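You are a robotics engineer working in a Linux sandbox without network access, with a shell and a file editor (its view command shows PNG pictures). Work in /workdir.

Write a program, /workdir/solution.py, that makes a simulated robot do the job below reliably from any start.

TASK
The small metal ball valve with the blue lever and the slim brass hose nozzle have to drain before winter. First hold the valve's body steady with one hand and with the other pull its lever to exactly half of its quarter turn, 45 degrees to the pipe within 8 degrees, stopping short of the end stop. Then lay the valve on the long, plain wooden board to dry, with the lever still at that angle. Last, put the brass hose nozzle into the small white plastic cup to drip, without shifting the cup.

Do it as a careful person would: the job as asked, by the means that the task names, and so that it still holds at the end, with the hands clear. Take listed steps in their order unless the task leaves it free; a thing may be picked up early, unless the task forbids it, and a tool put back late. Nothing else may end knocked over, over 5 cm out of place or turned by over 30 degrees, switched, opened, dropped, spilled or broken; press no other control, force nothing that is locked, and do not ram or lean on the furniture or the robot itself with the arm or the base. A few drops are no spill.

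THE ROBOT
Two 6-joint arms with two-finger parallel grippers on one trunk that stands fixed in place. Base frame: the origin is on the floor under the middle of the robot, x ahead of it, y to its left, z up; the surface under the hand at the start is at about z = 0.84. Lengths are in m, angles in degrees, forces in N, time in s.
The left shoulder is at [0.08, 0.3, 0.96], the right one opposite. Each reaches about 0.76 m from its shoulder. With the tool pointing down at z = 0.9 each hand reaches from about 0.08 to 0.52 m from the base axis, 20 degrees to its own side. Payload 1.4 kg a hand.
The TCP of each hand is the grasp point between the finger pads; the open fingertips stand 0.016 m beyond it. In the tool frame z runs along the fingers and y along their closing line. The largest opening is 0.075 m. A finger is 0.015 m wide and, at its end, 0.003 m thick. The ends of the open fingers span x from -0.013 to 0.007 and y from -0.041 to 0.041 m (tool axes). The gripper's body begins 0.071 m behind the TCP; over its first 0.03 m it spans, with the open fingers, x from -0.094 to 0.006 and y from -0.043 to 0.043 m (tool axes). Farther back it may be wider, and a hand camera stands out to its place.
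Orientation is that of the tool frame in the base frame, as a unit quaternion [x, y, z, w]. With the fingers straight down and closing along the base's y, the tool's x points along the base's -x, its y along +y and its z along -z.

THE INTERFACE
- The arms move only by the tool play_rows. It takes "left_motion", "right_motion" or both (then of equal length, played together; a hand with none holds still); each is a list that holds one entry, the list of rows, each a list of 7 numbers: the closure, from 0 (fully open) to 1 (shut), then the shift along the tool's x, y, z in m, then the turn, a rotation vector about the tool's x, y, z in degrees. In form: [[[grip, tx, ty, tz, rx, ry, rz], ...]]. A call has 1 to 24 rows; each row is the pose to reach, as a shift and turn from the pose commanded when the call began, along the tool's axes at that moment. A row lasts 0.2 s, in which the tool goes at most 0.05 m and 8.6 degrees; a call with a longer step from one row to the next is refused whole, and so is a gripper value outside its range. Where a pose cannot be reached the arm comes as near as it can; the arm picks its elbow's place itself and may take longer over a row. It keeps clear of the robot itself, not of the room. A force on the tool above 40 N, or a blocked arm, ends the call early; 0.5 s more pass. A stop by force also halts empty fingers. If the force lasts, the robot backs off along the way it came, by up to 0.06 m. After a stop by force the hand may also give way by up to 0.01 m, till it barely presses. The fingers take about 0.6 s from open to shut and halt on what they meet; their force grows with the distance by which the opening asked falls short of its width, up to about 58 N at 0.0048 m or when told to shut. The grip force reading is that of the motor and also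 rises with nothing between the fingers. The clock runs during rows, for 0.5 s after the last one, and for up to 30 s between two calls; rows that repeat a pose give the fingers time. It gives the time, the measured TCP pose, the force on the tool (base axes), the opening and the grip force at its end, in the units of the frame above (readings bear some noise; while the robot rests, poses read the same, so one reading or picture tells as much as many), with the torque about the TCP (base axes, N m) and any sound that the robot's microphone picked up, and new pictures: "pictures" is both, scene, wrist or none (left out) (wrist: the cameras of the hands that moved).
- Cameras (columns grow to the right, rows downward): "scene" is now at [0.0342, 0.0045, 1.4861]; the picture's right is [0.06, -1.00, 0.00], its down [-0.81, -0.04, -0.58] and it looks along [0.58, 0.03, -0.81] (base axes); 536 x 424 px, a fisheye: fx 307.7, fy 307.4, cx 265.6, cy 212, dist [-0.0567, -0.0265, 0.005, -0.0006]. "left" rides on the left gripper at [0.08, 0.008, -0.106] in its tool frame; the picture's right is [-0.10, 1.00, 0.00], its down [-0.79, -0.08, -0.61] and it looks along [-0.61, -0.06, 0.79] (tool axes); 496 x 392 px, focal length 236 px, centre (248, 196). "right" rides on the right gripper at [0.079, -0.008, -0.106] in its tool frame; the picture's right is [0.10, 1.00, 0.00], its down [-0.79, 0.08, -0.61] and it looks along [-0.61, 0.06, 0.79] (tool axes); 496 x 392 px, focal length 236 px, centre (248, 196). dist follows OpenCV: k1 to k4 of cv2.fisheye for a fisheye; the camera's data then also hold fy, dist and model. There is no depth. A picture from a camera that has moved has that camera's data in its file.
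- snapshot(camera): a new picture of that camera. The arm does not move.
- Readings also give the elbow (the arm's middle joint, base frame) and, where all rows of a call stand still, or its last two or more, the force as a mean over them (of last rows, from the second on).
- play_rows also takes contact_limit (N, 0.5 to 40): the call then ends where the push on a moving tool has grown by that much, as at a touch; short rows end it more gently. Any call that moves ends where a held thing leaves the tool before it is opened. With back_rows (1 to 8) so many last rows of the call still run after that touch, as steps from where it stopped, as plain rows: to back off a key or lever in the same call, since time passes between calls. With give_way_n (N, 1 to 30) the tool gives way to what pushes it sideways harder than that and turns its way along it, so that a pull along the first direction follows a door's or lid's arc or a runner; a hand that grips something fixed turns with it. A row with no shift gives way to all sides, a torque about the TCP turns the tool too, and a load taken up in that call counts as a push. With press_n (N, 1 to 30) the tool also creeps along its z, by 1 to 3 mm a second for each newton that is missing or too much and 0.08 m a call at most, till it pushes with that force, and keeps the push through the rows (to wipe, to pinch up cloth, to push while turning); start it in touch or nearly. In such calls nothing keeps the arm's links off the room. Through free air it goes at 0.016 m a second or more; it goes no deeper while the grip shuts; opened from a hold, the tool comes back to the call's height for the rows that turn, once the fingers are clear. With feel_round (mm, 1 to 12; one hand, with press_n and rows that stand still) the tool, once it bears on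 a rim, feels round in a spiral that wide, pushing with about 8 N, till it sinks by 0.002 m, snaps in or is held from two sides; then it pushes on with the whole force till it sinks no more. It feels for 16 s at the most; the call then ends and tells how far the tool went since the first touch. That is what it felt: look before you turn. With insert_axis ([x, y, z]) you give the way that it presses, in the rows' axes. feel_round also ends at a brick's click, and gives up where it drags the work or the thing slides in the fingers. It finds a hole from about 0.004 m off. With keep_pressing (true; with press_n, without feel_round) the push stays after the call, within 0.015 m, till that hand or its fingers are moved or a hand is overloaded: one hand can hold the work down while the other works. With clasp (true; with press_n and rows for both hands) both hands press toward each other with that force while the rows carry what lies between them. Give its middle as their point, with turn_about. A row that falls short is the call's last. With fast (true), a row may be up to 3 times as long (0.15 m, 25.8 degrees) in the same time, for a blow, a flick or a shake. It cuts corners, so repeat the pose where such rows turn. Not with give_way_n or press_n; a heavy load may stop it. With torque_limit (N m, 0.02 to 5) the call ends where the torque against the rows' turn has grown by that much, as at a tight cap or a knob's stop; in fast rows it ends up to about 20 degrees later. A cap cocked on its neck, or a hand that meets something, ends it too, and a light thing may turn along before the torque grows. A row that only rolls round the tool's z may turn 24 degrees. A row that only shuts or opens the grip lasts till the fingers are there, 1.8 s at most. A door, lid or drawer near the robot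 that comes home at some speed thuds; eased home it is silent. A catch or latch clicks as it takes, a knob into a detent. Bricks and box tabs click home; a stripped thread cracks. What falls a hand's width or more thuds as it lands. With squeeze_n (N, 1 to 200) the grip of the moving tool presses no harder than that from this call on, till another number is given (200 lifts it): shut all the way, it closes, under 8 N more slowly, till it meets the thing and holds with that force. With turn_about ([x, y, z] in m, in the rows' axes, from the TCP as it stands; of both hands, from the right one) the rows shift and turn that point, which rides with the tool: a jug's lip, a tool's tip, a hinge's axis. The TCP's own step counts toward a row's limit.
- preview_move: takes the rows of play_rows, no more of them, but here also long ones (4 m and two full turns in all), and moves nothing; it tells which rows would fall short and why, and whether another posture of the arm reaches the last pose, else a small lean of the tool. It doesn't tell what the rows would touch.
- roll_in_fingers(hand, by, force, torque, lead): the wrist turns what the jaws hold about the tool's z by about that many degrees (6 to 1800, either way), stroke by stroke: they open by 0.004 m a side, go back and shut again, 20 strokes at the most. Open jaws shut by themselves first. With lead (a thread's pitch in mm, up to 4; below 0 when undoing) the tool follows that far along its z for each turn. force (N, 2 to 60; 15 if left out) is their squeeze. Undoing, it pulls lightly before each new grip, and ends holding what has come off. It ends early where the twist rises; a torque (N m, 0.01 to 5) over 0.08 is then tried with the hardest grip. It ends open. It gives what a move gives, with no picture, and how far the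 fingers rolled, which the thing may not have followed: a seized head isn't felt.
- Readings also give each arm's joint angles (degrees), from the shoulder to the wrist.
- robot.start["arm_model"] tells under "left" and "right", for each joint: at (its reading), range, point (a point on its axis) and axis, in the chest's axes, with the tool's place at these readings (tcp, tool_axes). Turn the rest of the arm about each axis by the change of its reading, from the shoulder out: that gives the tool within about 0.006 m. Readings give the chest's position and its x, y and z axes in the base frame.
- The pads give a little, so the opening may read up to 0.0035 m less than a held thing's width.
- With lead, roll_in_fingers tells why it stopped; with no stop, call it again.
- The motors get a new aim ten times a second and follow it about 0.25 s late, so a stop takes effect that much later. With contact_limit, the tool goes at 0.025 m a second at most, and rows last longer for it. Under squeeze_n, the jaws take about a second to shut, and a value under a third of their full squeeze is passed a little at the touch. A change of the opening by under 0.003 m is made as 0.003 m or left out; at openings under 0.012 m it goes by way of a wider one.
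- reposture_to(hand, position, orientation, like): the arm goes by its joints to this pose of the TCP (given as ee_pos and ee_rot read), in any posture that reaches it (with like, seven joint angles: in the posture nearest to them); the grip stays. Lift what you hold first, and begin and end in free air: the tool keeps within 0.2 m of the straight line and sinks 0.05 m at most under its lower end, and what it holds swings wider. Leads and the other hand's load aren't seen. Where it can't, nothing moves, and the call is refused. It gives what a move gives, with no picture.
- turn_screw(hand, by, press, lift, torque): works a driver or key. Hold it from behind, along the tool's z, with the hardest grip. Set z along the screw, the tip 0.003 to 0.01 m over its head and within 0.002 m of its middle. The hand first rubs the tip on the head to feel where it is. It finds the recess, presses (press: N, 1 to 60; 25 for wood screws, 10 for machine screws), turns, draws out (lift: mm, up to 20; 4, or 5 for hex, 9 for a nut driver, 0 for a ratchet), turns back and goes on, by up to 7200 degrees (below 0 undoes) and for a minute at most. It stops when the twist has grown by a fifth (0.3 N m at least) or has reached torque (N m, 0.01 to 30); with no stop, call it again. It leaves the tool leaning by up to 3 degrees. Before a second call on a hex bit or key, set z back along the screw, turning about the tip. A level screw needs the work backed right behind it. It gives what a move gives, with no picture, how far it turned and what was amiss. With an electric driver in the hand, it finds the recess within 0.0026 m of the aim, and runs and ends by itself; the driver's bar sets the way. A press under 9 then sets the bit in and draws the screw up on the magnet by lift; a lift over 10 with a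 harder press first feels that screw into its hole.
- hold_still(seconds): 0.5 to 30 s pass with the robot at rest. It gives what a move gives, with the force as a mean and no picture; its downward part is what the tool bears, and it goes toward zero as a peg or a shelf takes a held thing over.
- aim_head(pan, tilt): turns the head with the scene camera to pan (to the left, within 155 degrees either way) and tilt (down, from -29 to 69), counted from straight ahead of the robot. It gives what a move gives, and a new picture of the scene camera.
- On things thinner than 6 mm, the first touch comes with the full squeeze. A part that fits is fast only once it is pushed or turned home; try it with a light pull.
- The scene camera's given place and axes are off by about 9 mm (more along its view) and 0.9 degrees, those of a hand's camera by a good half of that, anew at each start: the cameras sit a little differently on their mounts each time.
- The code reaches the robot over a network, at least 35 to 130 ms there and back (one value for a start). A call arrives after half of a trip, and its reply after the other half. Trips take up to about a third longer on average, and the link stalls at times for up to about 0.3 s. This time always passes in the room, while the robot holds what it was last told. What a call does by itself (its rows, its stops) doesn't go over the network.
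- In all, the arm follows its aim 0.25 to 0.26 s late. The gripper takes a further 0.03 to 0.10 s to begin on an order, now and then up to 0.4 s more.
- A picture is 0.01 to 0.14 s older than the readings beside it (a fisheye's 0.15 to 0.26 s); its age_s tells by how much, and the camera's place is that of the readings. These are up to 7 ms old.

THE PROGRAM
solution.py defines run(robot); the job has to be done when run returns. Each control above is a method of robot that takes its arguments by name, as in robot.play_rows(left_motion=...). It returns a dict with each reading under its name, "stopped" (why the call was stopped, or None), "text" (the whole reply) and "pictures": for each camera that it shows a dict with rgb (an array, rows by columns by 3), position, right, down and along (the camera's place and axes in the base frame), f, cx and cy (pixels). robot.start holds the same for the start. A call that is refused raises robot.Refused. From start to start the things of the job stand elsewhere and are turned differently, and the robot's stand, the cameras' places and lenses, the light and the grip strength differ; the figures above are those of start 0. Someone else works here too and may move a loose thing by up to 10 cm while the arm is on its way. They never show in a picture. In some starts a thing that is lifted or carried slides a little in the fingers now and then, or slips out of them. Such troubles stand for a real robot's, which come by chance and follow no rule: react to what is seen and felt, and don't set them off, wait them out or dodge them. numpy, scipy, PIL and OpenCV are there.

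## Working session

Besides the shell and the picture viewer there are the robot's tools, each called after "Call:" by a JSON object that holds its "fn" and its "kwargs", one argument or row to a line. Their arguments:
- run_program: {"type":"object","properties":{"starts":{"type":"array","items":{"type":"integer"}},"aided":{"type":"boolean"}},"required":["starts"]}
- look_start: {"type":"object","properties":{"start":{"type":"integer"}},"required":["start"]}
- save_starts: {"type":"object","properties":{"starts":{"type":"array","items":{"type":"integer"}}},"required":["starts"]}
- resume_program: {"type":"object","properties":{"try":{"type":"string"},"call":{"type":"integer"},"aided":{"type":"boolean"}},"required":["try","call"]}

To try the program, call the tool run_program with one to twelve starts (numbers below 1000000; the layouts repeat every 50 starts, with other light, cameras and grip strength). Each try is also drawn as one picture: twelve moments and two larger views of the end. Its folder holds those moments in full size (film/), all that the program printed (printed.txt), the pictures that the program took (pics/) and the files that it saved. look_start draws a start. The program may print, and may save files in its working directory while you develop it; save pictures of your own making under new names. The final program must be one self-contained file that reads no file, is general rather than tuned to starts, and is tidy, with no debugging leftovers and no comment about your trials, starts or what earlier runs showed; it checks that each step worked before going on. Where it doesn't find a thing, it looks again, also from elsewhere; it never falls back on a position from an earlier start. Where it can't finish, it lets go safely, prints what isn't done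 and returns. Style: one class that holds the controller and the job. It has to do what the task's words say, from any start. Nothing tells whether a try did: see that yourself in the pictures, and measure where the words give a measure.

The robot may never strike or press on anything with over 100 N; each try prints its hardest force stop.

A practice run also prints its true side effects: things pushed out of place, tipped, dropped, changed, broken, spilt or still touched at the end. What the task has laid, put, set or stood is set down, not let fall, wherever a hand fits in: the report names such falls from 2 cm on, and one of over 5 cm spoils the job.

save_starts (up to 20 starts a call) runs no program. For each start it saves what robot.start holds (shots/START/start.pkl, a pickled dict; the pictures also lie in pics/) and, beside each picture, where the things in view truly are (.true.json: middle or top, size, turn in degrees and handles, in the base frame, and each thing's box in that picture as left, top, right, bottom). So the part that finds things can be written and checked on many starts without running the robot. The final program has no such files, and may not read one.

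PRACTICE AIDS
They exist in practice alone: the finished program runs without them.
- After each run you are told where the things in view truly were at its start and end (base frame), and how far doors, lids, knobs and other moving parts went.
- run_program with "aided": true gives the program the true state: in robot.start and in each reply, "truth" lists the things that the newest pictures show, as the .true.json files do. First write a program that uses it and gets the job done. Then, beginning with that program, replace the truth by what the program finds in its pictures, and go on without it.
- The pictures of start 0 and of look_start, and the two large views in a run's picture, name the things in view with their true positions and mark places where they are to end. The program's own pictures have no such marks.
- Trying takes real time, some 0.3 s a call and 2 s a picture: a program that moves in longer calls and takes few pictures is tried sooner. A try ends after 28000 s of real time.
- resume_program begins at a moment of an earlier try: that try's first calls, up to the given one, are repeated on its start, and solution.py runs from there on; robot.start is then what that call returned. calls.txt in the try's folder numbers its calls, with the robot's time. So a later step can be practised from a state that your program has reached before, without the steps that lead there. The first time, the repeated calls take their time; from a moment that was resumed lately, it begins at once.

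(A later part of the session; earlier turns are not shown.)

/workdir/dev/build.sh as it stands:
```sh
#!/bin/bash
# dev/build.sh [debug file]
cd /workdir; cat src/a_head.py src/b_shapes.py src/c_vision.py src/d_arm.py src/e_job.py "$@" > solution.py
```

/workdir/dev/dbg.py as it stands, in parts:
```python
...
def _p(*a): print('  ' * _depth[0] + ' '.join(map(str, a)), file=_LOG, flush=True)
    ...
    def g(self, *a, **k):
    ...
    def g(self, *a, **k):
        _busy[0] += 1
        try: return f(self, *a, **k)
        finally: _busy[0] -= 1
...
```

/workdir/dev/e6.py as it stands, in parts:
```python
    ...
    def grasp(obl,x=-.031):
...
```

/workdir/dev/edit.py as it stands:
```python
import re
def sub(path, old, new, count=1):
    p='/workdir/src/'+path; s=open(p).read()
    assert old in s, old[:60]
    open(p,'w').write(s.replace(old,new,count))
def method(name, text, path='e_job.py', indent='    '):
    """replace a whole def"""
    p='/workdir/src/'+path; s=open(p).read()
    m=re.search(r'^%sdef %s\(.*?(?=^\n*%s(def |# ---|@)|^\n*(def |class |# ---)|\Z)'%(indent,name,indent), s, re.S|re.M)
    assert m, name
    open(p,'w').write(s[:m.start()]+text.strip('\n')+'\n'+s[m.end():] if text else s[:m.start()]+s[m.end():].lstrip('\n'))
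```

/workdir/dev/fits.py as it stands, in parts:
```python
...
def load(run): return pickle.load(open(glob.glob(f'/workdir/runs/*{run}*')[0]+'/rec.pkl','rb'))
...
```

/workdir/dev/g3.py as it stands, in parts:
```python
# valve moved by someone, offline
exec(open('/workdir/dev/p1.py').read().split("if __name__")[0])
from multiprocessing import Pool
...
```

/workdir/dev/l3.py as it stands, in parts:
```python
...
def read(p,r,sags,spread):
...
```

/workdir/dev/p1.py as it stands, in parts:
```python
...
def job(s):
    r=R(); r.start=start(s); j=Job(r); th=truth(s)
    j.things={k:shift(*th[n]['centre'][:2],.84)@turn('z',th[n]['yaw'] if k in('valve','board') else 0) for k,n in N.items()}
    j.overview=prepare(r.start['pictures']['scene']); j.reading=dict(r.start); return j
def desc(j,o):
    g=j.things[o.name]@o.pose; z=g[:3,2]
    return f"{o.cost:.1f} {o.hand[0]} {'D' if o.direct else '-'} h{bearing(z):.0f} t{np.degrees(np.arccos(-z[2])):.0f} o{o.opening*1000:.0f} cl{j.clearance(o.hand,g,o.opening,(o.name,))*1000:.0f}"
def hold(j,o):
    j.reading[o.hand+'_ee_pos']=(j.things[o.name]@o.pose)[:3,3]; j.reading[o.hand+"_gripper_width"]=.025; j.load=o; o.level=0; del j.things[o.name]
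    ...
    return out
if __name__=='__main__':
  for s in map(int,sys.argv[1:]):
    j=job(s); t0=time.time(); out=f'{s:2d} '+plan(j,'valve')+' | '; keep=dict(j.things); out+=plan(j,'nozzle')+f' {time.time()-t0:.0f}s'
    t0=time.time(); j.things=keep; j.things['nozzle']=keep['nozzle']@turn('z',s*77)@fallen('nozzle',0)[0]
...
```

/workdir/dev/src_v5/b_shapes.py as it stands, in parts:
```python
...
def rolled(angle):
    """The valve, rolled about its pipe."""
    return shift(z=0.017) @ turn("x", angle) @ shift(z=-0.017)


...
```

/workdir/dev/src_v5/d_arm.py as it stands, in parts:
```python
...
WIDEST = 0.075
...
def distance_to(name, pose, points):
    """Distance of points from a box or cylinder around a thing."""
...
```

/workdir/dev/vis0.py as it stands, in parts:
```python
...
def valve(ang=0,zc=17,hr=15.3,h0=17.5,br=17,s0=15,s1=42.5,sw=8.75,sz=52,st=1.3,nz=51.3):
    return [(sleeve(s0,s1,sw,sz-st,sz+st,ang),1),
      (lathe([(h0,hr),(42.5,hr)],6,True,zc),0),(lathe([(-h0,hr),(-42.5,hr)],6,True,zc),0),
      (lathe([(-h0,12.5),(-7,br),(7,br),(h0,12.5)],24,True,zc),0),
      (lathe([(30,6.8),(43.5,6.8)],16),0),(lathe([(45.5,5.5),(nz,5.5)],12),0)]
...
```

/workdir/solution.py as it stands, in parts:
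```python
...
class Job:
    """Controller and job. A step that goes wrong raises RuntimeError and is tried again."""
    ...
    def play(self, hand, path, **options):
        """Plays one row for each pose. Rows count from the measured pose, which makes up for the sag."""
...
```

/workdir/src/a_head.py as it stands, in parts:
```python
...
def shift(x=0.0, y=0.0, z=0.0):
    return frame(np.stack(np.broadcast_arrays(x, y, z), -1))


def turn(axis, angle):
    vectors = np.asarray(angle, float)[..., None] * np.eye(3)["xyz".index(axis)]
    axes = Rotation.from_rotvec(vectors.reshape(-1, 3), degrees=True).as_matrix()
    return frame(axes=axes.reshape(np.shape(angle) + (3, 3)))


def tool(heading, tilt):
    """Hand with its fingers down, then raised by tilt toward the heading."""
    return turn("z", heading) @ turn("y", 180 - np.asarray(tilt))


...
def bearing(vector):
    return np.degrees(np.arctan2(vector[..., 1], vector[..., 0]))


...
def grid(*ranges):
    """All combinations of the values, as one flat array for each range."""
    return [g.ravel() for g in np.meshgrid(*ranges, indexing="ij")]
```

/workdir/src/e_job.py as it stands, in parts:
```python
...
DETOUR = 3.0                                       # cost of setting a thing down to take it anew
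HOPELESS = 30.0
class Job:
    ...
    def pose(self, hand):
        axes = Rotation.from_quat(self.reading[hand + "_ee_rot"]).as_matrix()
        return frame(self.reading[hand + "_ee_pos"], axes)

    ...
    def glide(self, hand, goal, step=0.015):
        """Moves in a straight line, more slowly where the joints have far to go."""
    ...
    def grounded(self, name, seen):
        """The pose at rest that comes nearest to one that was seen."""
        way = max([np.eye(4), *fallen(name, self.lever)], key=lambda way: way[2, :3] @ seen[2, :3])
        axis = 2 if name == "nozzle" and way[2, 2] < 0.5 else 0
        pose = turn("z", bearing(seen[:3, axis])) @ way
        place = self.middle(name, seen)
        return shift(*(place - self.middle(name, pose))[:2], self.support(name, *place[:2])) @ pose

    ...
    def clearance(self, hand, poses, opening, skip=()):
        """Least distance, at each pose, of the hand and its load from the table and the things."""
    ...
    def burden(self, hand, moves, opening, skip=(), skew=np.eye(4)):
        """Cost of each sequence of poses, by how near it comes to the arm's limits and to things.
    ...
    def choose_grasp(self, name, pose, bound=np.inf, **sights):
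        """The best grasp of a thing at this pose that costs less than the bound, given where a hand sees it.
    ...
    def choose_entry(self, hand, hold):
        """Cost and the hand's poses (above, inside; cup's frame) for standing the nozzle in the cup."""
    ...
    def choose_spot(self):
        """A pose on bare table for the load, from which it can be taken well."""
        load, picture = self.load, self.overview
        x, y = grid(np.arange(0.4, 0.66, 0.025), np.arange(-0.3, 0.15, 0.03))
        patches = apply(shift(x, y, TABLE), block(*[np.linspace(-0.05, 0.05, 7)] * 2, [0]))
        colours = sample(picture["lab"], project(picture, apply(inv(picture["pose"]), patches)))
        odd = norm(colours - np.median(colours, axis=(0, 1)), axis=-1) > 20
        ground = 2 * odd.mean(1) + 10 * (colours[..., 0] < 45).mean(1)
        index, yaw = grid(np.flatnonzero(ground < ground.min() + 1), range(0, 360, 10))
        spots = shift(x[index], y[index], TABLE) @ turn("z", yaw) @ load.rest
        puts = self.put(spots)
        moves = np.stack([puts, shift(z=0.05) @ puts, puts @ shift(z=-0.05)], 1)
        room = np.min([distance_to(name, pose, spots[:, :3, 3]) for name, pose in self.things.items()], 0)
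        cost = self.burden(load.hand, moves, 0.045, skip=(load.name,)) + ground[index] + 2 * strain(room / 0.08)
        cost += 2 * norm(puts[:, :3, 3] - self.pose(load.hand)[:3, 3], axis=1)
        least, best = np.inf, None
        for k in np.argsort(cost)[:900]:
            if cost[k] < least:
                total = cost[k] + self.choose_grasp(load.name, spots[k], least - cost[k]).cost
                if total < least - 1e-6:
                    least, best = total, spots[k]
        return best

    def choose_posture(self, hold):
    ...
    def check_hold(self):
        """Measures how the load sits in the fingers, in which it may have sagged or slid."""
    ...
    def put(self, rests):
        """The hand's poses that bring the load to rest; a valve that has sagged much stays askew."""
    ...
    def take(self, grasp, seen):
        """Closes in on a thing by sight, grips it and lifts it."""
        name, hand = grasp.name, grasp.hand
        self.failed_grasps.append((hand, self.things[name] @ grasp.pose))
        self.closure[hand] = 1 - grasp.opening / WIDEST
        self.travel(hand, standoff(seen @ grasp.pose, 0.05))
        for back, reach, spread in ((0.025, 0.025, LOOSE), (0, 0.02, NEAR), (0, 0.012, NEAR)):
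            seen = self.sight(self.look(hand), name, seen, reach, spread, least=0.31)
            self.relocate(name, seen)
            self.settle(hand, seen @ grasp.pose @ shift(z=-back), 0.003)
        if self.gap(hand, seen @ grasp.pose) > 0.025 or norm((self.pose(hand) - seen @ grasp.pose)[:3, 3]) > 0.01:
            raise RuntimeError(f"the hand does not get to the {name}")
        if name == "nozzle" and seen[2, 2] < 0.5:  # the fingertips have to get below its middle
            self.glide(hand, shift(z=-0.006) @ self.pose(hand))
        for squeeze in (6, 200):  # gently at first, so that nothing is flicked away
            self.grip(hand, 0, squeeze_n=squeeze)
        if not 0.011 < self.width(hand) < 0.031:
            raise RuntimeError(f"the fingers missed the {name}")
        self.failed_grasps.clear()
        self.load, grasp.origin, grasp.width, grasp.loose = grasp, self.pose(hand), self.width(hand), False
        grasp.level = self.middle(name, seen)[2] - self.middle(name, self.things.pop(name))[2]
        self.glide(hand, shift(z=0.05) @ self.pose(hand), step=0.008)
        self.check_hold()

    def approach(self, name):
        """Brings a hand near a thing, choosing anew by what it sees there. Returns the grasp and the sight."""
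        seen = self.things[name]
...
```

```bash
cd /workdir; cat > /tmp/e2.py <<'EOF'
import sys; sys.path.insert(0,'dev')
from edit import *
sub('e_job.py', '''        self.glide(hand, shift(z=0.05) @ self.pose(hand), step=0.008)
        self.check_hold()
''','''        self.glide(hand, shift(z=0.05) @ self.pose(hand), step=0.008)
        self.check_hold()
        if name == "nozzle" and grasp.direct:
            grasp.direct = self.choose_entry(hand, grasp.hold)[0] < self.detour
''')
sub('e_job.py', '''        least, best = np.inf, None
        for k in np.argsort(cost)[:900]:
            if cost[k] < least:
                total = cost[k] + self.choose_grasp(load.name, spots[k], least - cost[k]).cost
                if total < least - 1e-6:
                    least, best = total, spots[k]
        return best
''','''        least, best = HOPELESS, None
        for k in np.argsort(cost)[:900]:
            if cost[k] < least:
                total = cost[k] + self.choose_grasp(load.name, spots[k], least - cost[k]).cost
                if total < least - 1e-6:
                    least, best = total, spots[k]
        if best is None:
            raise RuntimeError(f"there is no place for the {load.name}")
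        return best
''')
EOF
python3 /tmp/e2.py; cat > dev/g4.py <<'EOF'
import sys; sys.path.insert(0,'/workdir/dev')
from p1 import *
from multiprocessing import Pool
def one(s):
    rng=np.random.default_rng(s); j=job(s%50); t0=time.time(); v=j.things['valve']
    for _ in range(50):
        p=shift(*(v[:2,3]+rng.uniform(-.07,.03,2)),.84)
        if min(distance_to(n,T,p[None,:3,3])[0] for n,T in j.things.items() if n!='valve')>.05: break
    roll=rng.choice([-105,105]); j.things['valve']=p@turn('z',rng.uniform(0,360))@rolled(roll)
    out=f"{s} at {p[0,3]:.2f},{p[1,3]:.2f} y{bearing(j.things['valve'][:3,0]):.0f} r{roll}: "; j.detour=3
    try:
      for k in range(4):
        o=j.choose_grasp('valve',j.things['valve']); out+=desc(j,o)+f" e{o.pose[0,3]*1000:.0f}"
        if o.cost>30: break
        hold(j,o)
        if o.direct: break
        j.detour+=3; sp=j.choose_spot(); g=j.put(sp); c=j.burden(o.hand,np.stack([g,shift(z=.05)@g])[None],.045,('valve',))[0]
        j.things['valve']=j.grounded('valve',sp); j.load=None; out+=f" >{sp[0,3]:.2f},{sp[1,3]:.2f} c{c:.1f} cl{j.clearance(o.hand,g,.03,())*1000:.0f}> "
    except RuntimeError as e: out+=str(e)
    return out+f' {time.time()-t0:.0f}s'
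if __name__=='__main__':
    for l in Pool(2).imap(one,range(int(sys.argv[1]),int(sys.argv[2]))): print(l,flush=True)
EOF
export OMP_NUM_THREADS=1 OPENBLAS_NUM_THREADS=1; timeout 550 python3 dev/g4.py 0 30
```

```text
0 at 0.57,-0.14 y6 r-105: 3.8 r - h-43 t46 o52 cl14 e-31 >0.52,-0.15 c0.4 cl-10> 0.1 r D h-35 t32 o75 cl24 e-31 1s
1 at 0.60,-0.05 y-18 r-105: 6.5 l - h-24 t43 o75 cl4 e-31 >0.57,-0.15 c9.6 cl-15> 0.0 r D h-40 t32 o75 cl24 e-31 1s
2 at 0.49,-0.19 y33 r-105: 3.7 r - h-21 t44 o52 cl14 e-31 >0.47,-0.24 c0.4 cl-11> 0.0 r D h-60 t40 o75 cl24 e-31 0s
3 at 0.49,-0.10 y-150 r-105: 5.7 r - h84 t44 o52 cl14 e31 >0.42,-0.09 c0.4 cl-11> 0.2 r D h-50 t32 o75 cl24 e-31 2s
4 at 0.57,-0.09 y29 r105: 3.8 r - h78 t46 o52 cl14 e-31 >0.55,-0.15 c0.4 cl-10> 0.0 r D h10 t40 o75 cl24 e-31 0s
5 at 0.47,-0.01 y103 r-105: 3.7 r - h49 t44 o52 cl14 e-31 >0.55,-0.03 c0.4 cl-11> 0.0 r D h-10 t40 o75 cl24 e-31 0s
6 at 0.44,-0.19 y135 r105: 6.2 l - h-94 t46 o52 cl14 e31 >0.55,-0.15 c0.4 cl-10> 0.1 r D h80 t40 o75 cl24 e-31 0s
7 at 0.58,-0.06 y81 r105: 59.7 r - h83 t40 o75 cl10 e-31 0s
8 at 0.62,-0.06 y141 r105: 31.3 l - h-62 t53 o52 cl-18 e31 0s
9 at 0.51,-0.10 y-80 r-105: 11.1 l - h-86 t43 o75 cl9 e-31 >0.57,-0.09 c9.6 cl-15> 0.0 r D h-30 t36 o75 cl23 e-31 0s
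10 at 0.55,-0.09 y54 r105: 4.3 r - h86 t55 o75 cl7 e-31 >0.62,-0.09 c0.8 cl-13> 0.0 r D h30 t40 o75 cl24 e-31 2s
11 at 0.47,-0.11 y10 r105: 3.7 r - h64 t44 o52 cl14 e-31 >0.45,-0.15 c0.4 cl-11> 0.0 r D h10 t40 o75 cl24 e-31 1s
12 at 0.54,-0.03 y65 r-105: 3.7 r - h10 t44 o52 cl14 e-31 >0.50,-0.03 c0.4 cl-11> 0.0 r D h40 t40 o75 cl24 e-31 0s
13 at 0.69,-0.03 y-19 r-105: 7.6 l - h-32 t49 o75 cl8 e-31 >0.57,-0.06 c9.6 cl-15> 0.0 r D h-20 t36 o75 cl22 e-31 0s
14 at 0.61,-0.12 y-50 r-105: 20.7 l - h-73 t58 o52 cl-3 e-31 >0.52,-0.12 c9.6 cl-15> 0.0 r D h-40 t40 o75 cl24 e-31 0s
15 at 0.52,-0.14 y16 r-105: 3.7 r - h-38 t44 o52 cl14 e-31 >0.53,-0.06 c0.4 cl-11> 0.0 r D h30 t40 o75 cl24 e-31 0s
16 at 0.57,-0.15 y125 r105: 13.0 l - h-67 t49 o75 cl6 e31 >0.55,-0.15 c9.6 cl-15> 0.0 r D h80 t40 o75 cl24 e-31 0s
17 at 0.59,-0.14 y133 r-105: 4.5 r - h64 t46 o75 cl8 e-31 >0.50,-0.12 c0.4 cl-13> 0.0 r D h20 t40 o75 cl24 e-31 0s
18 at 0.58,-0.14 y30 r105: 3.9 r - h74 t48 o52 cl14 e-31 >0.63,-0.24 c0.4 cl-10> 0.0 r D h0 t40 o75 cl24 e-31 1s
19 at 0.47,-0.08 y22 r-105: 3.7 r - h-33 t44 o52 cl14 e-31 >0.40,-0.09 c0.4 cl-11> 0.0 r D h40 t40 o75 cl24 e-31 0s
20 at 0.47,-0.13 y-172 r105: 5.5 l - h-102 t47 o75 cl8 e-31 >0.45,-0.21 c0.4 cl-13> 0.0 r D h-10 t40 o75 cl24 e-31 0s
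21 at 0.58,-0.00 y32 r-105: 3.8 r - h-17 t46 o52 cl14 e-31 >0.55,-0.09 c0.4 cl-10> 0.0 r D h-40 t40 o75 cl24 e-31 1s
22 at 0.61,-0.19 y-125 r105: 5.7 r - h1 t44 o52 cl14 e31 >0.45,-0.18 c0.4 cl-11> 0.2 r D h100 t28 o75 cl24 e-31 2s
23 at 0.55,-0.16 y41 r-105: 3.7 r - h-13 t44 o52 cl14 e-31 >0.45,-0.18 c0.4 cl-11> 0.0 r D h30 t40 o75 cl24 e-31 1s
24 at 0.53,0.02 y-155 r-105: 5.7 r - h79 t44 o52 cl14 e31 >0.45,-0.15 c0.4 cl-11> 0.2 r D h-60 t28 o75 cl24 e-31 2s
25 at 0.52,-0.14 y132 r-105: 4.4 r - h64 t46 o75 cl8 e-31 >0.55,-0.18 c0.4 cl-13> 0.0 r D h-50 t40 o75 cl24 e-31 0s
26 at 0.57,-0.17 y-103 r-105: 47.6 r - h79 t40 o75 cl10 e31 0s
27 at 0.54,-0.19 y116 r105: 50.0 l - h-83 t55 o75 cl-8 e31 0s
28 at 0.49,-0.15 y12 r105: 3.7 r - h66 t44 o52 cl14 e-31 >0.55,-0.09 c0.4 cl-11> 0.0 r D h50 t40 o75 cl24 e-31 0s
29 at 0.44,-0.23 y95 r-105: 3.7 r - h41 t44 o52 cl14 e-31 >0.43,-0.21 c0.4 cl-11> 0.0 r D h30 t40 o75 cl24 e-31 0s
```

```bash
cd /workdir; cat > /tmp/e3.py <<'EOF'
import sys; sys.path.insert(0,'dev')
from edit import *
method('valve_grasps', '''
    def valve_grasps(self, hand, valve, opening):
        """Grasps of the valve's hexagons, the holds once the jaws have squared it up, and their costs.

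        One that lies on its side can be stood up again by a hand that is half open and leans over.
        """
        roll = np.degrees(np.arctan2(valve[2, 1], valve[2, 2]))
        faces = min(round(abs(roll) / 60), 2 if opening == WIDEST else 1)
        flat = 60 * faces * np.sign(roll)
        bank = np.clip(roll - flat, -38, 38) * (faces > 0)
        end, slant, tilt = grid((-1, 1), range(-35, 36, 5), range(16, 33 if faces == 1 else 53, 4))
        places = shift(0.031 * end, 0, 0.021 + abs(bank) / 6000)
        grasps = valve @ rolled(bank - roll) @ places @ tool(90 + 90 * end + slant, tilt)
        holds = inv(rolled(-flat) @ places @ tool(90 + 90 * end, tilt))
        cost = (slant / 30) ** 4 + abs(slant) / 100 + ((tilt - (24 if faces == 1 else 38)) / 40) ** 2
        if opening < WIDEST:
            cost = 4 * cost + 0.3
        cost += 0.3 * (hand == "left") + 2 * (faces > 0) * (end > 0) + DETOUR * (faces == 2)
        if self.lever > 10:  # the lever stands in the way of these
            cost += HOPELESS * ((end > 0) | (abs(slant) > 20))
        direct = (end < 0) & (hand == "right") & (faces == 0)
        return grasps, holds, rolled(roll if faces == 2 else flat / 4), cost, np.where(direct, 0, np.inf)
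''')
EOF
python3 /tmp/e3.py; export OMP_NUM_THREADS=1 OPENBLAS_NUM_THREADS=1; timeout 550 python3 dev/g4.py 0 30
```

```text
0 at 0.57,-0.14 y6 r-105: 3.8 r - h-43 t46 o52 cl14 e-31 >0.52,-0.15 c0.4 cl-10> 0.1 r D h-35 t32 o75 cl24 e-31 1s
1 at 0.60,-0.05 y-18 r-105: 6.2 r - h1 t39 o75 cl16 e-31 >0.58,-0.08 c0.1 cl-15> 6.8 r - h-29 t46 o52 cl14 e-31 >0.58,-0.06 c0.4 cl-10> 0.0 r D h10 t40 o75 cl24 e-31 5s
2 at 0.49,-0.19 y33 r-105: 3.7 r - h-21 t44 o52 cl14 e-31 >0.47,-0.24 c0.4 cl-11> 0.0 r D h-60 t40 o75 cl24 e-31 0s
3 at 0.49,-0.10 y-150 r-105: 5.7 r - h84 t44 o52 cl14 e31 >0.42,-0.09 c0.4 cl-11> 0.2 r D h-50 t32 o75 cl24 e-31 1s
4 at 0.57,-0.09 y29 r105: 3.8 r - h78 t46 o52 cl14 e-31 >0.55,-0.15 c0.4 cl-10> 0.0 r D h10 t40 o75 cl24 e-31 1s
5 at 0.47,-0.01 y103 r-105: 3.7 r - h49 t44 o52 cl14 e-31 >0.55,-0.03 c0.4 cl-11> 0.0 r D h-10 t40 o75 cl24 e-31 0s
6 at 0.44,-0.19 y135 r105: 6.2 l - h-94 t46 o52 cl14 e31 >0.55,-0.15 c0.4 cl-10> 0.1 r D h80 t40 o75 cl24 e-31 0s
7 at 0.58,-0.06 y81 r105: 6.2 r - h64 t42 o75 cl17 e-31 >0.46,-0.08 c0.1 cl-16> 6.7 r - h24 t44 o52 cl14 e-31 >0.45,-0.06 c0.4 cl-11> 0.0 r D h50 t40 o75 cl24 e-31 4s
8 at 0.62,-0.06 y141 r105: 9.1 r - h-9 t37 o75 cl8 e31 >0.52,-0.13 c0.1 cl-14> 7.0 l - h-56 t44 o52 cl14 e-31 >0.52,-0.09 c0.4 cl-11> 0.0 r D h10 t40 o75 cl24 e-31 3s
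9 at 0.51,-0.10 y-80 r-105: 6.5 r - h-43 t35 o75 cl16 e-31 >0.58,-0.08 c0.1 cl-13> 6.8 r - h-29 t46 o52 cl14 e-31 >0.58,-0.06 c0.4 cl-10> 0.0 r D h0 t40 o75 cl24 e-31 4s
10 at 0.55,-0.09 y54 r105: 6.2 r - h37 t42 o75 cl17 e-31 >0.46,-0.08 c0.1 cl-16> 6.7 r - h24 t44 o52 cl14 e-31 >0.45,-0.06 c0.4 cl-11> 0.0 r D h50 t40 o75 cl24 e-31 3s
11 at 0.47,-0.11 y10 r105: 3.7 r - h64 t44 o52 cl14 e-31 >0.45,-0.15 c0.4 cl-11> 0.0 r D h10 t40 o75 cl24 e-31 0s
12 at 0.54,-0.03 y65 r-105: 3.7 r - h10 t44 o52 cl14 e-31 >0.50,-0.03 c0.4 cl-11> 0.0 r D h40 t40 o75 cl24 e-31 0s
13 at 0.69,-0.03 y-19 r-105: 7.4 r - h19 t48 o75 cl13 e-31 >0.59,-0.07 c0.1 cl-16> 6.7 r - h-4 t44 o52 cl14 e-31 >0.58,-0.06 c0.4 cl-11> 0.1 r D h20 t36 o75 cl21 e-31 4s
14 at 0.61,-0.12 y-50 r-105: 6.2 r - h-33 t42 o75 cl17 e-31 >0.54,-0.07 c0.1 cl-16> 6.7 r - h-4 t44 o52 cl14 e-31 >0.53,-0.06 c0.4 cl-11> 0.0 r D h30 t40 o75 cl24 e-31 4s
15 at 0.52,-0.14 y16 r-105: 3.7 r - h-38 t44 o52 cl14 e-31 >0.53,-0.06 c0.4 cl-11> 0.0 r D h30 t40 o75 cl24 e-31 0s
16 at 0.57,-0.15 y125 r105: 7.1 r - h73 t25 o75 cl17 e-31 >0.49,-0.17 c0.1 cl-15> 6.7 r - h84 t44 o52 cl14 e-31 >0.47,-0.18 c0.4 cl-11> 0.0 r D h90 t36 o75 cl24 e-31 2s
17 at 0.59,-0.14 y133 r-105: 5.0 r - h65 t44 o52 cl14 e-31 >0.50,-0.12 c0.4 cl-13> 0.0 r D h20 t40 o75 cl24 e-31 0s
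18 at 0.58,-0.14 y30 r105: 3.9 r - h74 t48 o52 cl14 e-31 >0.63,-0.24 c0.4 cl-10> 0.0 r D h0 t40 o75 cl24 e-31 0s
19 at 0.47,-0.08 y22 r-105: 3.7 r - h-33 t44 o52 cl14 e-31 >0.40,-0.09 c0.4 cl-11> 0.0 r D h40 t40 o75 cl24 e-31 0s
20 at 0.47,-0.13 y-172 r105: 5.7 r - h-46 t44 o52 cl14 e31 >0.42,-0.21 c0.4 cl-11> 0.2 r D h100 t28 o75 cl24 e-31 1s
21 at 0.58,-0.00 y32 r-105: 3.8 r - h-17 t46 o52 cl14 e-31 >0.55,-0.09 c0.4 cl-10> 0.0 r D h-40 t40 o75 cl24 e-31 1s
22 at 0.61,-0.19 y-125 r105: 5.7 r - h1 t44 o52 cl14 e31 >0.45,-0.18 c0.4 cl-11> 0.2 r D h100 t28 o75 cl24 e-31 2s
23 at 0.55,-0.16 y41 r-105: 3.7 r - h-13 t44 o52 cl14 e-31 >0.45,-0.18 c0.4 cl-11> 0.0 r D h30 t40 o75 cl24 e-31 0s
24 at 0.53,0.02 y-155 r-105: 5.7 r - h79 t44 o52 cl14 e31 >0.45,-0.15 c0.4 cl-11> 0.2 r D h-60 t28 o75 cl24 e-31 1s
25 at 0.52,-0.14 y132 r-105: 5.0 r - h65 t44 o52 cl14 e-31 >0.55,-0.18 c0.4 cl-13> 0.0 r D h-50 t40 o75 cl24 e-31 0s
26 at 0.57,-0.17 y-103 r-105: 7.6 r - h-48 t26 o75 cl17 e-31 >0.58,-0.23 c0.1 cl-15> 6.7 r - h-54 t44 o52 cl14 e-31 >0.57,-0.21 c0.4 cl-11> 0.0 r D h-20 t40 o75 cl24 e-31 4s
27 at 0.54,-0.19 y116 r105: 6.5 r - h79 t35 o75 cl16 e-31 >0.46,-0.20 c0.1 cl-13> 6.7 r - h14 t44 o52 cl14 e-31 >0.45,-0.21 c0.4 cl-11> 0.0 r D h0 t40 o75 cl24 e-31 3s
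28 at 0.49,-0.15 y12 r105: 3.7 r - h66 t44 o52 cl14 e-31 >0.55,-0.09 c0.4 cl-11> 0.0 r D h50 t40 o75 cl24 e-31 0s
29 at 0.44,-0.23 y95 r-105: 3.7 r - h41 t44 o52 cl14 e-31 >0.43,-0.21 c0.4 cl-11> 0.0 r D h30 t40 o75 cl24 e-31 0s
```

```bash
cd /workdir; cat > dev/tip_valve.py <<'EOF'


# ======== practice: tip the valve onto its side after the first lift ========
_TIP = [1]
_rng = np.random.default_rng()
_take = Job.take
def _take2(self, grasp, seen):
    _take(self, grasp, seen)
    if grasp.name == 'valve' and _TIP[0]:
        _TIP[0] -= 1; hand = grasp.hand
        v = self.pose(hand) @ grasp.hold
        goals = [shift(z=-0.02) @ v @ rolled(a) @ inv(grasp.hold) for a in _rng.permutation([-55, 55])]
        goal = min(goals, key=lambda g: self.burden(hand, g[None, None], 0.03, ('valve',))[0] > 3)
        self.glide(hand, goal); _p('~ TIP')
        self.reading = self.robot.play_rows(**{hand + '_motion': [[[0.45, 0, 0, 0, 0, 0, 0]] * 4]})
        self.closure[hand] = 0.45
        self.load = None; self.glide(hand, shift(z=0.06) @ self.pose(hand)); self.load = grasp; self.closure[hand] = 1.0
        self.play(hand, np.array([self.pose(hand)] * 5))
Job.take = _take2
Job.drain_nozzle = lambda self: None
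Job.set_lever = lambda self: (_ for _ in ()).throw(SystemExit) if 0 else None
EOF
dev/build.sh dev/dbg.py dev/tip_valve.py; python3 -c "import ast;ast.parse(open('solution.py').read())"
```

```text
(no output)
```

Call:
{"fn": "run_program", "kwargs": {
  "starts": [26,27,28,29],
  "aided": true
}}

```text
start 26: the program ran to its end; ended at 103 s after 64 calls; force stops 0; side effects: none; picture: runs/036_start26/film.png
truly, at the start (base frame, m): ball valve middle [0.586, -0.125, 0.862], turned 42.0 degrees; ball valve lever middle [0.597, -0.115, 0.888], turned to 0.0 degrees (shut 90.0, open 0.0); oak shelf board middle [0.408, 0.076, 0.85], turned -83.0 degrees; hose nozzle middle [0.531, 0.053, 0.882], turned -123.0 degrees; mixing cup middle [0.591, 0.145, 0.873], turned -21.0 degrees; chore list middle [0.535, -0.33, 0.84], its own corners [[0.584, -0.256, 0.84], [0.474, -0.265, 0.84], [0.486, -0.405, 0.84], [0.596, -0.395, 0.84]], 100% lying open; trailer hubcap middle [0.44, -0.6, 0.853], turned -90.0 degrees; tin of paste wax middle [0.73, -0.31, 0.853], turned 90.0 degrees; wheel cloth middle [0.677, -0.497, 0.843], its own corners [[0.746, -0.572, 0.844], [0.749, -0.433, 0.843], [0.611, -0.425, 0.845], [0.608, -0.564, 0.843]], 100% lying open; sanding block middle [0.74, -0.15, 0.855], turned 90.0 degrees; waxing brush middle [0.72, 0.088, 0.882], turned 90.0 degrees
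truly, at the end (base frame, m): ball valve middle [0.413, 0.08, 0.882], turned 89.0 degrees; ball valve lever middle [0.413, 0.094, 0.908], turned to 0.0 degrees (shut 90.0, open 0.0); oak shelf board middle [0.408, 0.076, 0.85], turned -83.0 degrees; hose nozzle middle [0.531, 0.053, 0.882], turned -123.0 degrees; mixing cup middle [0.591, 0.145, 0.873], turned -21.0 degrees; chore list middle [0.535, -0.33, 0.84], its own corners [[0.584, -0.256, 0.84], [0.474, -0.265, 0.84], [0.486, -0.405, 0.84], [0.596, -0.395, 0.84]], 100% lying open; trailer hubcap middle [0.44, -0.6, 0.853], turned -90.0 degrees; wheel cloth middle [0.677, -0.497, 0.843], its own corners [[0.746, -0.572, 0.844], [0.749, -0.433, 0.843], [0.611, -0.425, 0.845], [0.608, -0.564, 0.843]], 100% lying open; tin of paste wax middle [0.73, -0.31, 0.853], turned 90.0 degrees
truly, parts that move: ball valve lever turns from 90 (shut) to 0 (open) degrees: 0 at the start, 0 to 0 on the way, 0 at the end
Done.

start 27: the program ran to its end; ended at 156 s after 105 calls; force stops 0; side effects: none; picture: runs/036_start27/film.png
truly, at the start (base frame, m): ball valve middle [0.538, -0.153, 0.862], turned -157.0 degrees; ball valve lever middle [0.524, -0.159, 0.888], turned to 0.0 degrees (shut 90.0, open 0.0); oak shelf board middle [0.439, 0.047, 0.85], turned 86.0 degrees; hose nozzle middle [0.654, -0.09, 0.882], turned -24.0 degrees; mixing cup middle [0.561, 0.027, 0.873], turned -160.0 degrees; chore list middle [0.585, -0.33, 0.84], its own corners [[0.634, -0.256, 0.84], [0.524, -0.265, 0.84], [0.536, -0.405, 0.84], [0.646, -0.395, 0.84]], 100% lying open; trailer hubcap middle [0.49, -0.6, 0.853], turned -90.0 degrees; tin of paste wax middle [0.78, -0.31, 0.853], turned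 90.0 degrees; wheel cloth middle [0.727, -0.497, 0.843], its own corners [[0.796, -0.572, 0.844], [0.799, -0.433, 0.843], [0.661, -0.425, 0.845], [0.658, -0.564, 0.843]], 100% lying open; sanding block middle [0.79, -0.15, 0.855], turned 90.0 degrees; waxing brush middle [0.77, 0.091, 0.882], turned 90.0 degrees
truly, at the end (base frame, m): ball valve middle [0.443, 0.044, 0.882], turned 88.0 degrees; ball valve lever middle [0.444, 0.059, 0.908], turned to 0.0 degrees (shut 90.0, open 0.0); oak shelf board middle [0.439, 0.047, 0.85], turned 86.0 degrees; hose nozzle middle [0.654, -0.09, 0.882], turned -24.0 degrees; mixing cup middle [0.561, 0.027, 0.873], turned -160.0 degrees; chore list middle [0.585, -0.33, 0.84], its own corners [[0.634, -0.256, 0.84], [0.524, -0.265, 0.84], [0.536, -0.405, 0.84], [0.646, -0.395, 0.84]], 100% lying open; trailer hubcap middle [0.49, -0.6, 0.853], turned -90.0 degrees
truly, parts that move: ball valve lever turns from 90 (shut) to 0 (open) degrees: 0 at the start, 0 to 0 on the way, 0 at the end
Done.

start 28: the program ran to its end; ended at 102 s after 63 calls; force stops 0; side effects: none; picture: runs/036_start28/film.png
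truly, at the start (base frame, m): ball valve middle [0.476, -0.166, 0.862], turned -33.0 degrees; ball valve lever middle [0.489, -0.174, 0.888], turned to 0.0 degrees (shut 90.0, open 0.0); oak shelf board middle [0.452, 0.073, 0.85], turned 73.0 degrees; hose nozzle middle [0.574, 0.05, 0.882], turned 25.0 degrees; mixing cup middle [0.643, 0.166, 0.873], turned 55.0 degrees; chore list middle [0.585, -0.28, 0.84], its own corners [[0.634, -0.206, 0.84], [0.524, -0.215, 0.84], [0.536, -0.355, 0.84], [0.646, -0.345, 0.84]], 100% lying open; trailer hubcap middle [0.49, -0.55, 0.853], turned -90.0 degrees; wheel cloth middle [0.727, -0.447, 0.843], its own corners [[0.796, -0.522, 0.844], [0.799, -0.383, 0.843], [0.661, -0.375, 0.845], [0.658, -0.514, 0.843]], 100% lying open; tin of paste wax middle [0.78, -0.26, 0.853], turned 90.0 degrees; sanding block middle [0.79, -0.1, 0.855], turned 90.0 degrees; waxing brush middle [0.77, 0.062, 0.882], turned 90.0 degrees
truly, at the end (base frame, m): ball valve middle [0.451, 0.084, 0.882], turned 73.0 degrees; ball valve lever middle [0.456, 0.099, 0.908], turned to 0.0 degrees (shut 90.0, open 0.0); oak shelf board middle [0.452, 0.073, 0.85], turned 73.0 degrees; hose nozzle middle [0.574, 0.05, 0.882], turned 25.0 degrees; mixing cup middle [0.643, 0.166, 0.873], turned 55.0 degrees; trailer hubcap middle [0.49, -0.55, 0.853], turned -90.0 degrees; chore list middle [0.585, -0.28, 0.84], its own corners [[0.634, -0.206, 0.84], [0.524, -0.215, 0.84], [0.536, -0.355, 0.84], [0.646, -0.345, 0.84]], 100% lying open; wheel cloth middle [0.727, -0.447, 0.843], its own corners [[0.796, -0.522, 0.844], [0.799, -0.383, 0.843], [0.661, -0.375, 0.845], [0.658, -0.514, 0.843]], 100% lying open
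truly, parts that move: ball valve lever turns from 90 (shut) to 0 (open) degrees: 0 at the start, 0 to 0 on the way, 0 at the end
Done.

start 29: the program ran to its end; ended at 162 s after 105 calls; force stops 0; side effects: none; picture: runs/036_start29/film.png
truly, at the start (base frame, m): ball valve middle [0.508, -0.209, 0.862], turned 156.0 degrees; ball valve lever middle [0.494, -0.203, 0.888], turned to 0.0 degrees (shut 90.0, open 0.0); oak shelf board middle [0.441, 0.054, 0.85], turned 97.0 degrees; hose nozzle middle [0.554, -0.031, 0.882], turned 58.0 degrees; mixing cup middle [0.57, 0.136, 0.873], turned 41.0 degrees; chore list middle [0.535, -0.33, 0.84], its own corners [[0.584, -0.256, 0.84], [0.474, -0.265, 0.84], [0.486, -0.405, 0.84], [0.596, -0.395, 0.84]], 100% lying open; trailer hubcap middle [0.44, -0.6, 0.853], turned -90.0 degrees; tin of paste wax middle [0.73, -0.31, 0.853], turned 90.0 degrees; wheel cloth middle [0.677, -0.497, 0.843], its own corners [[0.746, -0.572, 0.844], [0.749, -0.433, 0.843], [0.611, -0.425, 0.845], [0.608, -0.564, 0.843]], 100% lying open; sanding block middle [0.74, -0.15, 0.855], turned 90.0 degrees; waxing brush middle [0.72, 0.018, 0.882], turned 90.0 degrees
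truly, at the end (base frame, m): ball valve middle [0.445, 0.057, 0.882], turned 96.0 degrees; ball valve lever middle [0.443, 0.072, 0.908], turned to 0.0 degrees (shut 90.0, open 0.0); oak shelf board middle [0.441, 0.054, 0.85], turned 97.0 degrees; hose nozzle middle [0.554, -0.031, 0.882], turned 58.0 degrees; mixing cup middle [0.57, 0.136, 0.873], turned 41.0 degrees; chore list middle [0.535, -0.33, 0.84], its own corners [[0.584, -0.256, 0.84], [0.474, -0.265, 0.84], [0.486, -0.405, 0.84], [0.596, -0.395, 0.84]], 100% lying open; trailer hubcap middle [0.44, -0.6, 0.853], turned -90.0 degrees; wheel cloth middle [0.677, -0.497, 0.843], its own corners [[0.746, -0.572, 0.844], [0.749, -0.433, 0.843], [0.611, -0.425, 0.845], [0.608, -0.564, 0.843]], 100% lying open; tin of paste wax middle [0.73, -0.31, 0.853], turned 90.0 degrees
truly, parts that move: ball valve lever turns from 90 (shut) to 0 (open) degrees: 0 at the start, 0 to 0 on the way, 0 at the end
Done.
```

```bash
cd /workdir; for s in 26 27 28 29; do echo == $s; grep -E 'TIP|choose_grasp|!|grip|hold |> set_down|STOP' -A1 runs/036_start$s/log.txt | grep -E 'TIP|choose_grasp|!|grip|hold |set_down|STOP|TRUE ball valve \(' | cut -c1-140 | head -50; done
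```

```text
== 26
    choose_grasp <valve right c0.00 o75 D [-31 0 21|180 40 180]>
    choose_grasp <valve right c0.00 o75 D [-31 0 21|180 40 180]>
      grip r 0.0259 5.2
      grip r 0.0257 52.4
         TRUE ball valve ([0.577, -0.128, 0.878], 42.0, 8)
      hold [-31 -1 25|178 56 -180] 0.0257
       TRUE ball valve ([0.568, -0.12, 0.867], 53.0, 51)
    ~ TIP
       TRUE ball valve ([0.568, -0.117, 0.865], 53.0, 54)
    ! drain_valve/pick: RuntimeError('the valve slipped')
  grip r 0.04 0.1
    choose_grasp <valve right c0.00 o75 D [-31 0 21|-180 40 -180]>
    choose_grasp <valve right c0.00 o75 D [-31 0 21|180 40 180]>
      grip r 0.0259 9.6
      grip r 0.0257 52.4
         TRUE ball valve ([0.577, -0.14, 0.883], 61.0, 3)
      hold [-32 -1 22|177 56 180] 0.0257
    hold [-29 -1 23|174 60 177] 0.0257
       TRUE ball valve ([0.414, 0.075, 0.924], 91.0, 13)
    > set_down [414 77 860|97 0 0] t=83 #50
      grip r 0.0308 0.1
      grip r 0.0497 0.1
== 27
    choose_grasp <valve right c3.00 o75 - [31 0 21|0 40 180]>
    choose_grasp <valve right c3.00 o75 - [31 0 21|0 40 180]>
      grip r 0.0257 5.7
      grip r 0.0257 56.4
         TRUE ball valve ([0.525, -0.156, 0.892], -157.0, 4)
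      hold [34 0 20|-2 43 180] 0.0257
       TRUE ball valve ([0.537, -0.146, 0.884], -153.0, 54)
    ~ TIP
       TRUE ball valve ([0.544, -0.175, 0.862], -161.0, 0)
    ! drain_valve/pick: RuntimeError('the valve slipped')
  grip r 0.0399 0.0
    choose_grasp <valve right c3.00 o75 - [31 0 21|0 40 180]>
    choose_grasp <valve right c3.00 o75 - [31 0 21|0 40 180]>
      grip r 0.0257 5.9
      grip r 0.0257 55.9
         TRUE ball valve ([0.531, -0.178, 0.888], -162.0, 4)
      hold [33 0 18|-1 36 180] 0.0257
  hold [29 -1 18|1 43 179] 0.0257
     TRUE ball valve ([0.426, -0.177, 0.903], -78.0, 4)
  > set_down [425 -180 840|-80 0 0] t=85 #57
    grip r 0.0307 0.1
    grip r 0.0495 0.2
    choose_grasp <valve right c0.28 o75 D [-31 0 21|-170 24 -180]>
    choose_grasp <valve right c0.20 o75 D [-31 0 21|-170 28 -180]>
      grip r 0.0257 8.9
      grip r 0.0257 56.7
         TRUE ball valve ([0.428, -0.177, 0.897], -68.0, 2)
      hold [-30 0 18|-179 29 -180] 0.0257
    hold [-30 0 18|-179 33 180] 0.0257
       TRUE ball valve ([0.444, 0.048, 0.899], 88.0, 5)
    > set_down [443 54 860|85 0 0] t=137 #91
      grip r 0.0307 0.0
      grip r 0.0495 0.1
== 28
    choose_grasp <valve right c0.00 o75 D [-31 0 21|180 40 180]>
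    choose_grasp <valve right c0.00 o75 D [-31 0 21|-180 40 -180]>
      grip r 0.026 10.0
      grip r 0.0257 51.0
         TRUE ball valve ([0.467, -0.17, 0.893], -32.0, 3)
      hold [-32 0 17|180 41 180] 0.0257
       TRUE ball valve ([0.465, -0.173, 0.869], -33.0, 51)
    ~ TIP
       TRUE ball valve ([0.468, -0.173, 0.866], -39.0, 50)
    ! drain_valve/pick: RuntimeError('the valve slipped')
  grip r 0.04 0.1
    choose_grasp <valve right c0.03 o75 D [-31 0 21|180 32 180]>
    choose_grasp <valve right c0.03 o75 D [-31 0 21|180 32 180]>
      grip r 0.026 9.2
      grip r 0.0255 51.2
         TRUE ball valve ([0.473, -0.153, 0.891], -46.0, 2)
      hold [-30 0 17|180 34 180] 0.0255
    hold [-29 0 17|-179 33 -180] 0.0255
       TRUE ball valve ([0.449, 0.081, 0.906], 72.0, 2)
    > set_down [447 81 860|74 0 0] t=84 #50
      grip r 0.0306 0.1
         TRUE ball valve ([0.451, 0.084, 0.882], 73.0, 0)
      grip r 0.0495 0.1
== 29
    choose_grasp <valve right c3.00 o75 - [31 0 21|0 40 180]>
    choose_grasp <valve right c3.00 o75 - [31 0 21|0 40 180]>
      grip r 0.0259 4.9
      grip r 0.0257 50.5
         TRUE ball valve ([0.499, -0.211, 0.889], 157.0, 5)
      hold [28 0 20|-1 43 178] 0.0257
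       TRUE ball valve ([0.509, -0.204, 0.873], 159.0, 54)
    ~ TIP
       TRUE ball valve ([0.512, -0.203, 0.864], 160.0, 56)
    ! drain_valve/pick: RuntimeError('the valve slipped')
  grip r 0.04 0.0
    choose_grasp <valve right c3.00 o75 - [31 0 21|0 40 180]>
    choose_grasp <valve right c3.00 o75 - [31 0 21|0 40 180]>
      grip r 0.0259 4.3
      grip r 0.0257 49.9
         TRUE ball valve ([0.488, -0.23, 0.893], 170.0, 4)
      hold [32 0 24|0 37 179] 0.0257
  hold [29 -1 24|1 45 177] 0.0257
     TRUE ball valve ([0.399, -0.15, 0.891], -67.0, 6)
  > set_down [400 -150 840|-70 0 0] t=92 #60
    grip r 0.0307 0.1
    grip r 0.0497 0.1
       TRUE ball valve ([0.397, -0.149, 0.862], -65.0, 0)
    choose_grasp <valve right c0.12 o75 D [-31 0 21|-175 32 -180]>
    choose_grasp <valve right c0.14 o75 D [-31 0 21|-170 36 -180]>
      grip r 0.0259 6.4
      grip r 0.0257 50.3
         TRUE ball valve ([0.398, -0.149, 0.899], -55.0, 3)
      hold [-28 0 16|180 36 178] 0.0256
    hold [-28 0 16|179 36 179] 0.0256
       TRUE ball valve ([0.446, 0.055, 0.917], 96.0, 1)
    > set_down [444 55 860|97 0 0] t=144 #92
      grip r 0.0306 0.1
      grip r 0.0496 0.1
```

```bash
cd /workdir; sed -i 's|rolled(roll if faces == 2 else flat / 4)|rolled(roll if faces == 2 else 0.4 * flat)|' src/e_job.py; sed -i 's/\[-55, 55\]/[-72, 72]/; s/shift(z=-0.02) @ v/shift(z=-0.008) @ v/' dev/tip_valve.py; cat >> dev/tip_valve.py <<'EOF'
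Job.lay_valve = lambda self: None
EOF
dev/build.sh dev/dbg.py dev/tip_valve.py
```

```text
(no output)
```

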